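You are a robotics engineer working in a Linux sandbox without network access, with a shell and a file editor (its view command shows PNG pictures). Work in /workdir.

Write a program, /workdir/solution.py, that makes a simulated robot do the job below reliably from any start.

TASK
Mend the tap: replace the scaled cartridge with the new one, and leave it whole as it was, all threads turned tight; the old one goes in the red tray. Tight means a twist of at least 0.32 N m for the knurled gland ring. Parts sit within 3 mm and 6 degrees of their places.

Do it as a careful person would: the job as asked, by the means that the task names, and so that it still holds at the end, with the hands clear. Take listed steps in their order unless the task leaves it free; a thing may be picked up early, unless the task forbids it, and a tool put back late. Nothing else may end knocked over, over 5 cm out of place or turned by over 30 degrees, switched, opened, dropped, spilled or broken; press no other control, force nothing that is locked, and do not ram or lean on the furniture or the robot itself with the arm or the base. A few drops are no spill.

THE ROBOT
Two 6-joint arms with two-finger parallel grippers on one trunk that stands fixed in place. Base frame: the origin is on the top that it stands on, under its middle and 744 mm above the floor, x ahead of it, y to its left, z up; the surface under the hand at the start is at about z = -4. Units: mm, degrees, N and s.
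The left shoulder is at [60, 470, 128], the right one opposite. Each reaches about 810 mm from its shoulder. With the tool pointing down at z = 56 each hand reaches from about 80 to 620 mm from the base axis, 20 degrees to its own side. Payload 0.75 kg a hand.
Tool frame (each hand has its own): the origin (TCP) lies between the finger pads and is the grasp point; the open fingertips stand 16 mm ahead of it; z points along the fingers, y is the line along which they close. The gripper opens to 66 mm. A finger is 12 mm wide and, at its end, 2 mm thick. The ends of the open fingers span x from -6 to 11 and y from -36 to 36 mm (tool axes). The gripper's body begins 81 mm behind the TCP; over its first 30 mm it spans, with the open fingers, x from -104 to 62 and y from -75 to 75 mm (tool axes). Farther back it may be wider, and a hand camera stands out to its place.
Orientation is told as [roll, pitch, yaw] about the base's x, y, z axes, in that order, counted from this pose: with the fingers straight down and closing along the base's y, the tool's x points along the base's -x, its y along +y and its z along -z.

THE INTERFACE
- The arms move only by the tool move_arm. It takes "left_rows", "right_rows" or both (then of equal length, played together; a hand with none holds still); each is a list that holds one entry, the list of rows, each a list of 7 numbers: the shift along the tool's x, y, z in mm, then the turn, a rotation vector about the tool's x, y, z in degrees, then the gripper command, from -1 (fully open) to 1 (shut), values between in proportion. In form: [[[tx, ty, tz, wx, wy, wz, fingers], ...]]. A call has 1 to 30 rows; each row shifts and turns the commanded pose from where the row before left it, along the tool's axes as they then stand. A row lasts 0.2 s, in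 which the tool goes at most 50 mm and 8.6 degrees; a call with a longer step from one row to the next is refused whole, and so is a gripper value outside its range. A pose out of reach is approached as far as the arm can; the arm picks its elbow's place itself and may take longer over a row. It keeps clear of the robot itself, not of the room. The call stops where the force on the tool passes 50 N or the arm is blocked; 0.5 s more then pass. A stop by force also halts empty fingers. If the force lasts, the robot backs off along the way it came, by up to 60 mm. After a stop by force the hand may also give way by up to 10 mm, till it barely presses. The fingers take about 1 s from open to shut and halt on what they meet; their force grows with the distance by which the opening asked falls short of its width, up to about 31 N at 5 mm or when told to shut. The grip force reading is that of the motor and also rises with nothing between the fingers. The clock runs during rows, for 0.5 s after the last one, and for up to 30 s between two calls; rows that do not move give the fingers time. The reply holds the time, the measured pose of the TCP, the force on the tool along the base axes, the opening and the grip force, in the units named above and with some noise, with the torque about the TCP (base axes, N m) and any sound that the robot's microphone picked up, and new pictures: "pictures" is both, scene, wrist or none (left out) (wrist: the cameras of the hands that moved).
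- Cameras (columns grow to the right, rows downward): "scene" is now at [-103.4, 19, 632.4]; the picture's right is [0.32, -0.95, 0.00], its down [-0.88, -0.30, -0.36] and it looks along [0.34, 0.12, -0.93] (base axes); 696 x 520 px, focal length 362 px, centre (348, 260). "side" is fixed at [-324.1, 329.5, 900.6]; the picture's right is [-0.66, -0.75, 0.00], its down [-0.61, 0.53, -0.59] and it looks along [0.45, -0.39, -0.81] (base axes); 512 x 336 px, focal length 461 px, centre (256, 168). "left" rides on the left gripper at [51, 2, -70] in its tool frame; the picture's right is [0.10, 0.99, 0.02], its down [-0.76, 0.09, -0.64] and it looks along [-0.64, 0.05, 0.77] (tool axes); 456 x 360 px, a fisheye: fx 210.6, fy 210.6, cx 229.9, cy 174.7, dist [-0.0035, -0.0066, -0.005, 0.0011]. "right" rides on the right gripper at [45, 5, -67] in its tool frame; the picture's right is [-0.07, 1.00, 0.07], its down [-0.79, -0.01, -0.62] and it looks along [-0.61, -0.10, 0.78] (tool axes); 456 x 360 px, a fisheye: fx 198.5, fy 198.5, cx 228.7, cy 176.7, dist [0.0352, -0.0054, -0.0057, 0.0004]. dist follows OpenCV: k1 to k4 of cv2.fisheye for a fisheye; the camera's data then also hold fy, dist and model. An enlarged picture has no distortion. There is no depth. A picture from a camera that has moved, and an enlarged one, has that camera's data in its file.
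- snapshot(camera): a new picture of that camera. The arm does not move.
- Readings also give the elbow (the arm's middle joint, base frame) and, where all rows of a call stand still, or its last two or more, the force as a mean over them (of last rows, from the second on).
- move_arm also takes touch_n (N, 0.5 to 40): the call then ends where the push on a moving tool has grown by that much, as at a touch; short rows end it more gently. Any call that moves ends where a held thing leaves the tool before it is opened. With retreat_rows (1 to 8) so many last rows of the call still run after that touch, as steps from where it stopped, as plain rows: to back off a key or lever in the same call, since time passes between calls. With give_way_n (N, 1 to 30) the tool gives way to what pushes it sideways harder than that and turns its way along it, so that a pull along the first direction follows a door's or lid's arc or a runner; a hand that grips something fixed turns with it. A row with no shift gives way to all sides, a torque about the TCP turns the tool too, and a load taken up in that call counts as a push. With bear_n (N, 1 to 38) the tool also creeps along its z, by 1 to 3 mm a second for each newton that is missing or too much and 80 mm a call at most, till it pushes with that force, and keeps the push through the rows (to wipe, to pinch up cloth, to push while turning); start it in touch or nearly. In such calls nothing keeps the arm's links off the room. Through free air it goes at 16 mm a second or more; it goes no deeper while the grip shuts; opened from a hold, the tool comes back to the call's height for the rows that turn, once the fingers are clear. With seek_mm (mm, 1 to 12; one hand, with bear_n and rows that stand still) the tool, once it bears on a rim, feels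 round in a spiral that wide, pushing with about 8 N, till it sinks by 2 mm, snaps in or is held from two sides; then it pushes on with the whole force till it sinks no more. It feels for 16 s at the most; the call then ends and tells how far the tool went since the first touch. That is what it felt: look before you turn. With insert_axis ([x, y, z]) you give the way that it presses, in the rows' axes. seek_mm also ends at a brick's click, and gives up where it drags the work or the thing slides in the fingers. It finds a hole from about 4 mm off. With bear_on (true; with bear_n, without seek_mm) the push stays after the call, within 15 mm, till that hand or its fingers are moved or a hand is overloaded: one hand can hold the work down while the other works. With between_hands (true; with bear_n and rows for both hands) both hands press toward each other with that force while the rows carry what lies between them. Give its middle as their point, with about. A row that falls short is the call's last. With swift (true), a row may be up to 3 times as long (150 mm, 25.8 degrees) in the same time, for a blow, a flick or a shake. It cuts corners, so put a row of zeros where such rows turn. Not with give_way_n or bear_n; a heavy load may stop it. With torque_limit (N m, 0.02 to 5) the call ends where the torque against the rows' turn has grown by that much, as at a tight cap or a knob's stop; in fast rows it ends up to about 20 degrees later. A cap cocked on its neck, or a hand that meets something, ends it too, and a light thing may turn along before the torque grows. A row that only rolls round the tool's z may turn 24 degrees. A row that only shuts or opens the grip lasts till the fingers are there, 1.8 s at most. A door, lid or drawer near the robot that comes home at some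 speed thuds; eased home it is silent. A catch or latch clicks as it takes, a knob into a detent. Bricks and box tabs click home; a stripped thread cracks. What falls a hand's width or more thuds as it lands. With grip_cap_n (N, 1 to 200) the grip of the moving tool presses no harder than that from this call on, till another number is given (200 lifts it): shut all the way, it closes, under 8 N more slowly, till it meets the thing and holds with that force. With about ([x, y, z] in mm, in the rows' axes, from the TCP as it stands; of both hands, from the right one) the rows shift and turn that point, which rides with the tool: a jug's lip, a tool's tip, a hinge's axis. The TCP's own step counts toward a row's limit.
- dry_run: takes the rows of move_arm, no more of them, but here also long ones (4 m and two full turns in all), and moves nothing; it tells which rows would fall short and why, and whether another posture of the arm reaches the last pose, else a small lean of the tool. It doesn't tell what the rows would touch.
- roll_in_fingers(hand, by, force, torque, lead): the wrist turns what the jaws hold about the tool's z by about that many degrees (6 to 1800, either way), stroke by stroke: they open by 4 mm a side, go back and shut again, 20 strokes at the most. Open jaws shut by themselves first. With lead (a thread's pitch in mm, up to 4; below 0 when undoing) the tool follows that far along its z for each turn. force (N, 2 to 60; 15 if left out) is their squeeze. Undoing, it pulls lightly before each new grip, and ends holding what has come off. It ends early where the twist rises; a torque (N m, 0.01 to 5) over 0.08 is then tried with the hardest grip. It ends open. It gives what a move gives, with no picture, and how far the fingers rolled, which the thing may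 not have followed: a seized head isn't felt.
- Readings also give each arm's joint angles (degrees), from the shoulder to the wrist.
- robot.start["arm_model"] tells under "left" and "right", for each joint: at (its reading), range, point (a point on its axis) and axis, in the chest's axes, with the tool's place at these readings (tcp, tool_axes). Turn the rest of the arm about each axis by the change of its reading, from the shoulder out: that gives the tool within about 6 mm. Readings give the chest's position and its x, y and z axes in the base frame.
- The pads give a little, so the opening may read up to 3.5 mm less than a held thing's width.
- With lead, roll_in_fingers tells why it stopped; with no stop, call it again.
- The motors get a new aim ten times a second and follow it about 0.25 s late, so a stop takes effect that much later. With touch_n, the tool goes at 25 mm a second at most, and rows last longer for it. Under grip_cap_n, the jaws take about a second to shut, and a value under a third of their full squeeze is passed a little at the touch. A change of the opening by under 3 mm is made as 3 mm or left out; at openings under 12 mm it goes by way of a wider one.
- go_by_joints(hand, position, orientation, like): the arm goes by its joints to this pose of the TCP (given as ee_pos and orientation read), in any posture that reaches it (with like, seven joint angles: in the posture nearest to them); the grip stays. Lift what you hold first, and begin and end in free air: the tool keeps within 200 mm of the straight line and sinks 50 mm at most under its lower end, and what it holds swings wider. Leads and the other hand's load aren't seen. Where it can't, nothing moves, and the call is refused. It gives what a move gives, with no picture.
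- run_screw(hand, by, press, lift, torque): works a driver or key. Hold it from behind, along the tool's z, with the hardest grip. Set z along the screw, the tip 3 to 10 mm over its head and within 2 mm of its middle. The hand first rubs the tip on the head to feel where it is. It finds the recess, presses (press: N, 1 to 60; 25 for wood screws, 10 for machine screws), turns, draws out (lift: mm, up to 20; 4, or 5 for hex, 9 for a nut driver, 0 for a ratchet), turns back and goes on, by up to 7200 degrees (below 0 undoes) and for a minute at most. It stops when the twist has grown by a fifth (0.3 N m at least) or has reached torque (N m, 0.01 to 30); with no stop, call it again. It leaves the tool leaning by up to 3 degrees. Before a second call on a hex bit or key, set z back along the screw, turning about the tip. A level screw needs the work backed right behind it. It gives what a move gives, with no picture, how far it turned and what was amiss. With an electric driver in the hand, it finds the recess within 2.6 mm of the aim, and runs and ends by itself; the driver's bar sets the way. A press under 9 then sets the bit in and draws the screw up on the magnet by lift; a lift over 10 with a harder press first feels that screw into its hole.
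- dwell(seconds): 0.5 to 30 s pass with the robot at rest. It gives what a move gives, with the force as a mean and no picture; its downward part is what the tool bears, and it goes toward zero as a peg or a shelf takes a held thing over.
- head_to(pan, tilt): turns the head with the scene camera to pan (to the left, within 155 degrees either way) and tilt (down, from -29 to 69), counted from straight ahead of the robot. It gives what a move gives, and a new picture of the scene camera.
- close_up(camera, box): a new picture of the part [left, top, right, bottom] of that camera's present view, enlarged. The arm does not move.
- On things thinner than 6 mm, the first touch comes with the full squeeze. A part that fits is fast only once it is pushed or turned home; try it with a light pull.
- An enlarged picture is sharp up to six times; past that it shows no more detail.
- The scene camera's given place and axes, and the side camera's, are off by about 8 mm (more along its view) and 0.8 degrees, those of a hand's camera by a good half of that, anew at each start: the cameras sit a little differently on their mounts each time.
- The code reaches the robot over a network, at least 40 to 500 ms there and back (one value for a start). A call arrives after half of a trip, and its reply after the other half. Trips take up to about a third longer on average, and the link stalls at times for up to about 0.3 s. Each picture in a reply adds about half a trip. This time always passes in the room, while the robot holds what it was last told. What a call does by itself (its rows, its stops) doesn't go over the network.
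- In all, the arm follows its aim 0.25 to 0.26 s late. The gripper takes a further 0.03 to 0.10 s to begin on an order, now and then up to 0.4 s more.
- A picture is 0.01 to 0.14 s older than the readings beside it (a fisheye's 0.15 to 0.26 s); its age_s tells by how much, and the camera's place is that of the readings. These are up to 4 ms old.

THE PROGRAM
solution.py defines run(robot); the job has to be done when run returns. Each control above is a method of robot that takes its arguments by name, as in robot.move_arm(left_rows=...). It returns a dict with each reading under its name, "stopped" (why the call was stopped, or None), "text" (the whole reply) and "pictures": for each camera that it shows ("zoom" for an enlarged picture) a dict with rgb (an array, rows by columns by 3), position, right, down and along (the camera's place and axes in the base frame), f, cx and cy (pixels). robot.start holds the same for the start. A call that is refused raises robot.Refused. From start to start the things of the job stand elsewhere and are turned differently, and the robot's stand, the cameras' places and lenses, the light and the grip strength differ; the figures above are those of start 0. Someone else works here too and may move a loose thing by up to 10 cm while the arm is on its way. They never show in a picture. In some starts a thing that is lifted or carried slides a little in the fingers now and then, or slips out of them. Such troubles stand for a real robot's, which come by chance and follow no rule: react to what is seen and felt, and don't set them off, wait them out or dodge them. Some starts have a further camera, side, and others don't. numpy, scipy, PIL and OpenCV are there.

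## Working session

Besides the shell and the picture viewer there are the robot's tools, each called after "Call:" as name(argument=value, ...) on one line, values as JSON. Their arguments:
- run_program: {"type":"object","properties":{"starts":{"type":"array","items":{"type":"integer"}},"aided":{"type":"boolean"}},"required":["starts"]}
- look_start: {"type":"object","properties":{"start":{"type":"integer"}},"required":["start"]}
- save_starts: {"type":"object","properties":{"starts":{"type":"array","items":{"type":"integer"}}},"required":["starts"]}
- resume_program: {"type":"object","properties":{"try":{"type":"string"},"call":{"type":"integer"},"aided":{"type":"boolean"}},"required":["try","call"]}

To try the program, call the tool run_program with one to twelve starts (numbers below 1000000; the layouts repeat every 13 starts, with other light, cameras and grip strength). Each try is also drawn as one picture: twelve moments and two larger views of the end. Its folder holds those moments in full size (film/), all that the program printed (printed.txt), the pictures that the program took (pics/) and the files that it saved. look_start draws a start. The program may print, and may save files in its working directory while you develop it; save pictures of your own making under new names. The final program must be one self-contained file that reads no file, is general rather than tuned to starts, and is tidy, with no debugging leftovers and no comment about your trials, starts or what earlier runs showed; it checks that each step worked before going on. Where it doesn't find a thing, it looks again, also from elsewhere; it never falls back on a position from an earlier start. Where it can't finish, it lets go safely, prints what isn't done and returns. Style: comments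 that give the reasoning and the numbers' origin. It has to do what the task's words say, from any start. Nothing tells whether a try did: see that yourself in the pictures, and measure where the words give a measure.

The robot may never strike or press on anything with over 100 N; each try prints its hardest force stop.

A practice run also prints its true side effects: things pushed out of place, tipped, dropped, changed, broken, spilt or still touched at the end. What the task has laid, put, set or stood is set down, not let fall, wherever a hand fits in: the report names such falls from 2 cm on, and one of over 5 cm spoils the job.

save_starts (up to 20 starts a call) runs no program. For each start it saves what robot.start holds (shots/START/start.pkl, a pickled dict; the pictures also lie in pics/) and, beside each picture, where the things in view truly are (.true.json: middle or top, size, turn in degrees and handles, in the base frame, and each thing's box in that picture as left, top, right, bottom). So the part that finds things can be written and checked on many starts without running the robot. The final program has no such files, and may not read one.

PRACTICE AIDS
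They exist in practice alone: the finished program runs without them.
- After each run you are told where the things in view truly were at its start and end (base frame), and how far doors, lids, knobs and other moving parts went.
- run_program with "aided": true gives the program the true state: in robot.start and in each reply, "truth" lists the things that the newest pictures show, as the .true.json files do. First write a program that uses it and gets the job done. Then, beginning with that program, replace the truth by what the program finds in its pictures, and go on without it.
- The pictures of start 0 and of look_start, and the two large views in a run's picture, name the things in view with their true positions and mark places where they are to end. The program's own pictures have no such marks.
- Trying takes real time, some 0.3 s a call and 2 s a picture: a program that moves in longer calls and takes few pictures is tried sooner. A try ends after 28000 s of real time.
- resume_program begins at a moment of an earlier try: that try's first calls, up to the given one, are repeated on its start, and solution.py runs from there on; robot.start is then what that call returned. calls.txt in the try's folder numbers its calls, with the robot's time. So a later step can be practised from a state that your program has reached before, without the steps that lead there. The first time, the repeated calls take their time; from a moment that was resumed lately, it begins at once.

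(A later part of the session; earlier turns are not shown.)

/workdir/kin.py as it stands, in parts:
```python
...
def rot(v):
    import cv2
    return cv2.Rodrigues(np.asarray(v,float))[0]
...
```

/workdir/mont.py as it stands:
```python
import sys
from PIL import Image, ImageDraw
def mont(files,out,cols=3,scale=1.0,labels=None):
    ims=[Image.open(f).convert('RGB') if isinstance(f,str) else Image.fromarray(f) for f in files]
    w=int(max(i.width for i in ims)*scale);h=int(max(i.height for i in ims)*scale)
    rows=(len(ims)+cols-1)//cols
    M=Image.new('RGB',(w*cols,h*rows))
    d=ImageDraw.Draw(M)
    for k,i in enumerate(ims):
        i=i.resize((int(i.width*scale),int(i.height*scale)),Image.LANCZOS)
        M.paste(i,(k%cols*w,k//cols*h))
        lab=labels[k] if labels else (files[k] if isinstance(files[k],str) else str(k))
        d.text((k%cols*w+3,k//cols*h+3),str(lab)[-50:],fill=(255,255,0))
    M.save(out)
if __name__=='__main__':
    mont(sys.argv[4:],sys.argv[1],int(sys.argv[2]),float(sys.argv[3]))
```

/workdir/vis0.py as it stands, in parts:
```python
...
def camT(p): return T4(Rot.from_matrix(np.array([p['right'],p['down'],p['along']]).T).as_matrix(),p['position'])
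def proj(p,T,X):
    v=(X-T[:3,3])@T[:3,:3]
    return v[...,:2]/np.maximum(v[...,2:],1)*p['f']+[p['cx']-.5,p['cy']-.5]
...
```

View /workdir/tmp/a.png

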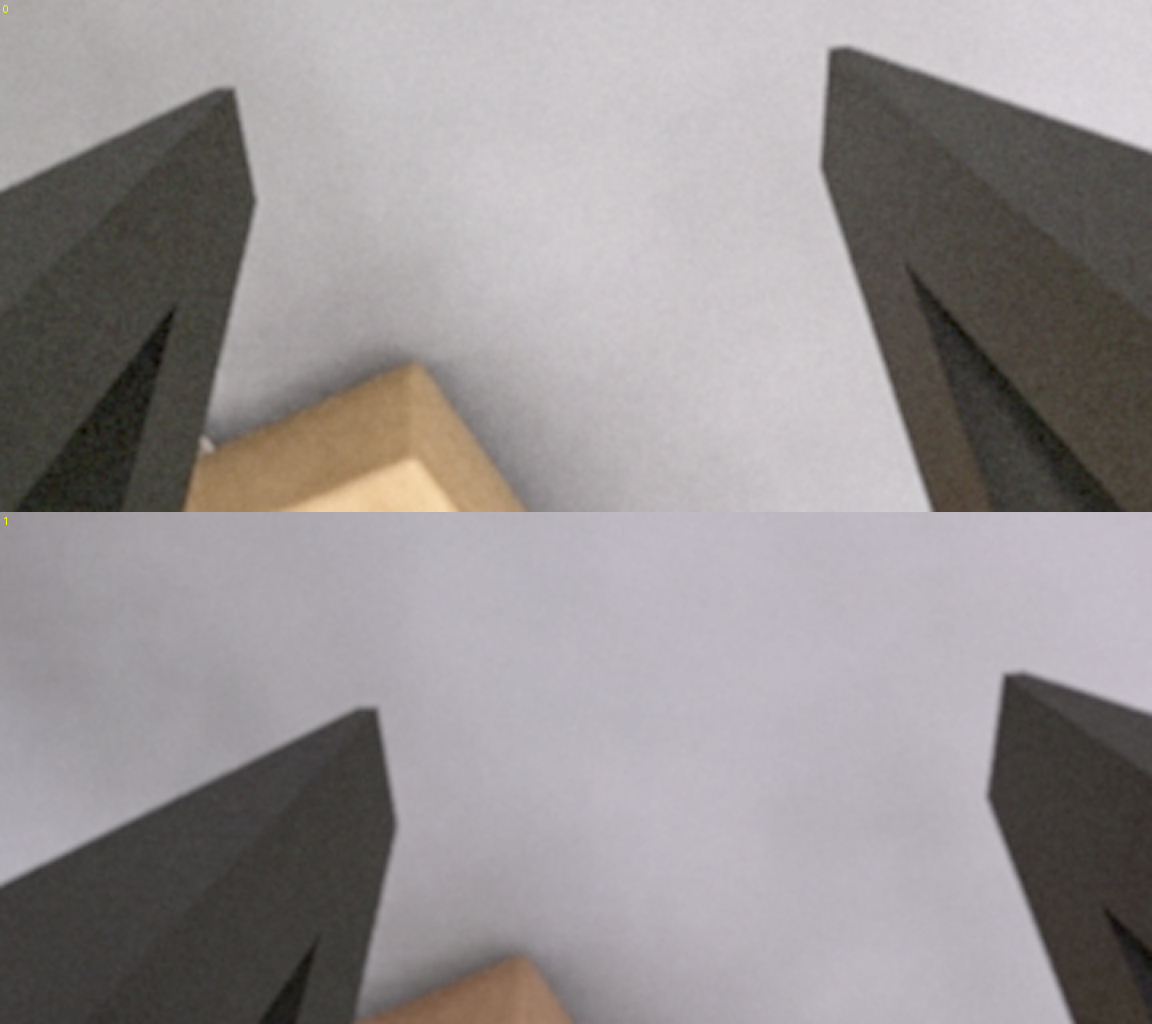

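```bash
cd /workdir; cat > a6.py <<'E'
from vis0 import *
import json,glob
from mont import mont
ids=sorted([int(x.split('/')[1]) for x in glob.glob('shots/*')])
ims=[]
for i in ids:
    d=pickle.load(open(f'shots/{i}/start.pkl','rb'));p=d['pictures']['scene'];T=camT(p)
    th=json.load(open(f'shots/{i}/pics/000_scene.true.json'))['things'];Tt={t['name']:t for t in th[::-1]}
    gx,gy=np.mgrid[300:-150:-2.,450:-450:-2.]
    uv=proj(p,T,np.dstack([gx,gy,0*gx-5])).astype(np.float32)
    top=cv2.remap(p['rgb'],uv[...,0],uv[...,1],cv2.INTER_LINEAR).astype(float)
    grey=np.median(top[50:160,60:390].reshape(-1,3),axis=0)
    im=p['rgb']/grey
    hsv=cv2.cvtColor(im.astype(np.float32),cv2.COLOR_RGB2HSV)
    def stat(c,r):
        u=proj(p,T,np.array(c,float)).astype(int);a=hsv[u[1]-r:u[1]+r,u[0]-r:u[0]+r].reshape(-1,3);a=a[a[:,1]>.25]
        return np.r_[np.percentile((a[:,0]+90)%360-90,[10,90]).round(0),np.percentile(a[:,1],[20,80]),np.median(a[:,2])]
    k=Tt['blue tap knob']['centre']
    print(i,grey,'cart',stat(Tt['new cartridge']['centre'],20),'wood',stat([k[0]+10,k[1]+75,20],15),'tray',stat(Tt['red tray']['top'],25))
    ims.append(np.clip(top/grey*140,0,255).astype(np.uint8))
mont(ims[13:33],'tmp/a.png',4,1,ids[13:33])
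E
python3 a6.py | sed 's/  */ /g'
```

```text
0 [119. 115. 118.] cart [32. 37. 0.55 0.82 0.9 ] wood [26. 33. 0.38 0.47 1.43] tray [7. 8. 0.81 0.86 1.14]
1 [141. 140. 150.] cart [ 36. 221. 0.47 0.79 0.65] wood [27. 36. 0.36 0.44 1.26] tray [-2. -0. 0.77 0.81 1.11]
2 [125. 123. 112.] cart [24. 31. 0.46 0.7 1.02] wood [31. 37. 0.37 0.43 1.39] tray [-13. -10. 0.67 0.71 1.1 ]
3 [141. 137. 129.] cart [30. 36. 0.51 0.73 1.08] wood [31. 39. 0.36 0.46 1.44] tray [1. 4. 0.7 0.77 1.04]
4 [150. 142. 144.] cart [39. 49. 0.49 0.84 1.02] wood [38. 45. 0.49 0.57 1.33] tray [6. 8. 0.76 0.79 1.01]
5 [134. 132. 132.] cart [28. 35. 0.51 0.74 1.19] wood [27. 34. 0.39 0.48 1.4 ] tray [5. 6. 0.84 0.89 1.08]
6 [124. 135. 123.] cart [28. 33. 0.46 0.74 0.99] wood [36. 43. 0.35 0.46 1.3 ] tray [-12. -11. 0.67 0.71 1.14]
7 [149. 151. 146.] cart [31. 37. 0.47 0.78 0.86] wood [26. 33. 0.37 0.45 1.22] tray [-0. 2. 0.68 0.72 0.96]
8 [152. 150. 153.] cart [37. 44. 0.56 0.83 0.86] wood [34. 40. 0.32 0.4 1.38] tray [ 9. 12. 0.69 0.76 1.09]
9 [164. 166. 154.] cart [37. 44. 0.53 0.81 0.87] wood [40. 45. 0.35 0.45 1.27] tray [-0. 3. 0.78 0.83 0.87]
10 [161. 156. 146.] cart [35. 39. 0.46 0.74 0.75] wood [38. 43. 0.36 0.45 1.09] tray [ 8. 10. 0.78 0.85 0.87]
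11 [148. 148. 137.] cart [29. 36. 0.56 0.92 0.78] wood [29. 36. 0.41 0.51 1.39] tray [-2. 1. 0.68 0.72 0.93]
12 [130. 128. 110.] cart [33. 39. 0.52 0.9 0.94] wood [34. 40. 0.43 0.52 1.51] tray [-3. -1. 0.69 0.73 1.07]
13 [140. 142. 135.] cart [32. 36. 0.51 0.71 0.99] wood [32. 38. 0.38 0.5 1.34] tray [-9. -8. 0.76 0.79 1.09]
14 [163. 155. 147.] cart [ 2. 39. 0.48 1. 0.53] wood [22. 30. 0.38 0.52 1.31] tray [6. 8. 0.78 0.84 0.9 ]
15 [147. 157. 142.] cart [36. 43. 0.47 0.77 0.86] wood [30. 36. 0.33 0.4 1.4 ] tray [5. 7. 0.74 0.8 1.16]
16 [143. 142. 146.] cart [32. 36. 0.57 0.78 0.99] wood [24. 34. 0.35 0.47 1.31] tray [-7. -6. 0.63 0.66 1.03]
17 [159. 158. 157.] cart [ 36. 216. 0.44 0.83 0.79] wood [32. 40. 0.37 0.44 1.09] tray [-5. -4. 0.68 0.7 1.01]
18 [186. 180. 154.] cart [28. 34. 0.58 0.85 1.1 ] wood [36. 45. 0.4 0.5 1.16] tray [10. 11. 0.83 0.88 0.96]
19 [116. 114. 102.] cart [25. 30. 0.44 0.75 1.04] wood [33. 39. 0.44 0.54 1.36] tray [0. 2. 0.67 0.72 1.16]
20 [128. 129. 117.] cart [32. 37. 0.5 0.88 0.84] wood [27. 34. 0.41 0.49 1.29] tray [0. 2. 0.69 0.72 1.02]
21 [171. 163. 180.] cart [31. 38. 0.53 0.81 0.78] wood [30. 37. 0.34 0.42 1.06] tray [7. 8. 0.74 0.81 1.01]
22 [128. 137. 119.] cart [37. 42. 0.47 0.75 0.86] wood [33. 39. 0.41 0.52 1.38] tray [ 9. 14. 0.98 1. 0.77]
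23 [140. 125. 114.] cart [32. 39. 0.53 0.8 0.92] wood [30. 39. 0.3 0.39 1.45] tray [-10. -7. 0.76 0.81 1.19]
24 [181. 173. 178.] cart [27. 32. 0.45 0.65 0.84] wood [34. 39. 0.31 0.39 1.23] tray [-7. -6. 0.62 0.65 0.99]
25 [176. 167. 155.] cart [39. 47. 0.44 0.72 0.83] wood [34. 42. 0.33 0.39 1.02] tray [1. 3. 0.64 0.68 1.11]
26 [139. 135. 131.] cart [33. 37. 0.49 0.72 0.97] wood [27. 35. 0.43 0.54 1.62] tray [ 8. 12. 0.91 0.97 1.04]
27 [171. 162. 163.] cart [25. 35. 0.49 0.73 0.87] wood [30. 39. 0.31 0.4 1.35] tray [8. 9. 0.72 0.77 1. ]
32 [92. 92. 89.] cart [35. 47. 0.64 1. 0.9 ] wood [38. 43. 0.58 0.67 1.63] tray [ 8. 11. 0.92 0.98 1.34]
35 [125. 118. 116.] cart [30. 34. 0.52 0.78 1.08] wood [29. 36. 0.33 0.42 1.3 ] tray [7. 9. 0.87 0.92 0.89]
45 [107. 105. 91.] cart [33. 40. 0.54 0.9 0.9 ] wood [31. 38. 0.36 0.42 1.41] tray [ 9. 11. 0.89 0.94 1.35]
48 [150. 130. 130.] cart [32. 38. 0.57 0.73 1.24] wood [25. 34. 0.35 0.43 1.39] tray [-6. -3. 0.72 0.77 1.01]
61 [195. 194. 164.] cart [35. 41. 0.5 0.72 1.03] wood [32. 35. 0.3 0.39 1.21] tray [2. 4. 0.72 0.77 0.86]
```

View /workdir/tmp/a.png

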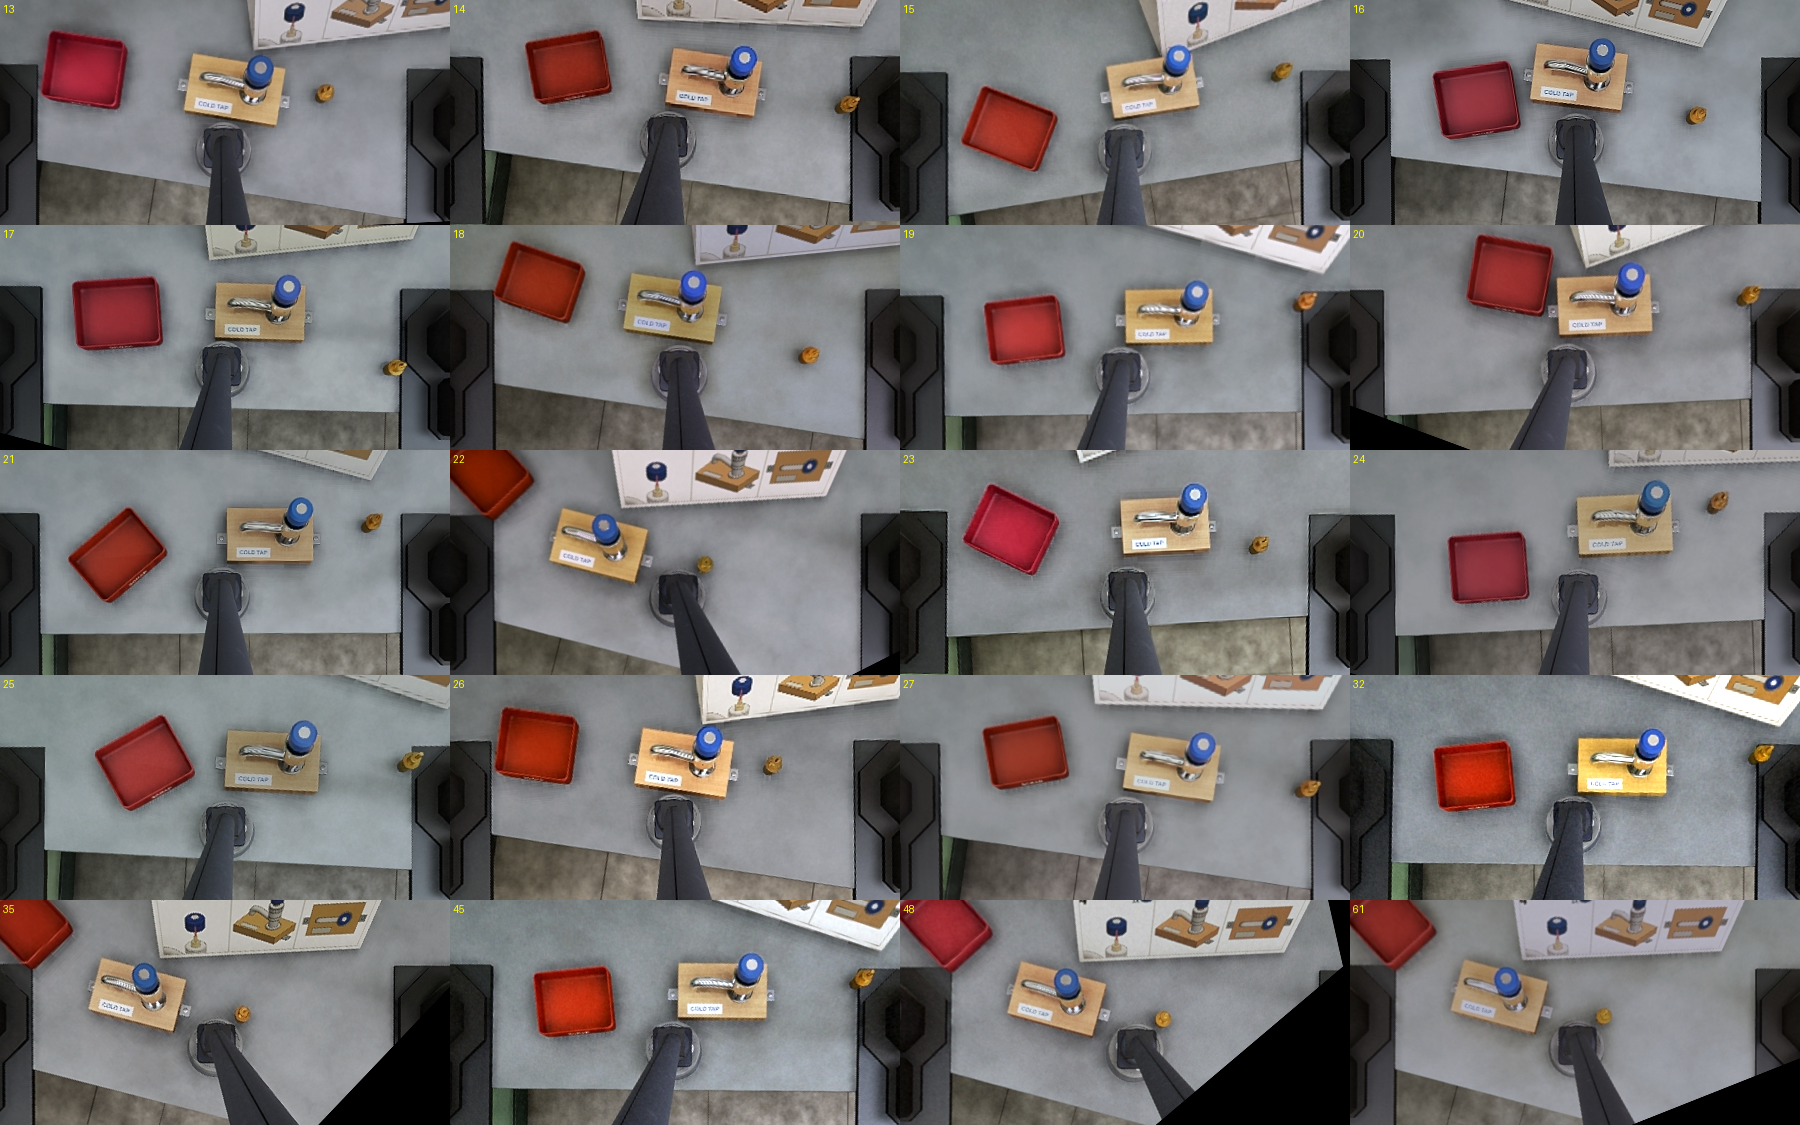

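```bash
cd /workdir; cat > a7.py <<'E'
from vis0 import *
import json
from mont import mont
ims=[]
for i in (2,7,4):
  for cam in ('scene','side'):
    d=pickle.load(open(f'shots/{i}/start.pkl','rb'));p=d['pictures'][cam];T=camT(p)
    th=json.load(open(f'shots/{i}/pics/000_scene.true.json'))['things'];l={t['name']:t for t in th[::-1]}['leaflet']
    R=rot([0,0,np.radians(l['yaw'])]);w,dp,h=l['size'];im=cv2.resize(p['rgb'],None,fx=2,fy=2)
    def line(a,b,c): cv2.line(im,*[tuple((2*proj(p,T,np.array(x,float))).astype(int).tolist()) for x in(a,b)],c,1)
    P=lambda a,b,c: l['centre']+R@[a,b,c]
    for lean,c in((15,(255,0,0)),(20,(0,255,0)),(25,(0,0,255))):
        t=np.tan(np.radians(lean))*h
        for s in(-1,1): line(P(s*w/2,-dp/2,-h/2),P(s*w/2,-dp/2+t,h/2),c)
        line(P(-w/2,-dp/2+t,h/2),P(w/2,-dp/2+t,h/2),c)
    line(P(-w/2,-dp/2,-h/2),P(w/2,-dp/2,-h/2),(255,255,0));line(P(-w/2,-dp/2,-h/2),P(-w/2,dp/2,-h/2),(255,255,0))
    for x,y in((20,20),(20,-20),(-20,20),(-20,-20)): line([x,y,0],[x,y,500],(255,0,255))
    for s in(-1,1):
        line([170,s*355,0],[-150,s*355,0],(0,255,255));line([60,s*470,0],[60,s*470,128],(0,255,255))
    ims.append(im)
mont(ims,'tmp/a.png',2,.62)
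E
python3 a7.py
```

```text
(no output)
```

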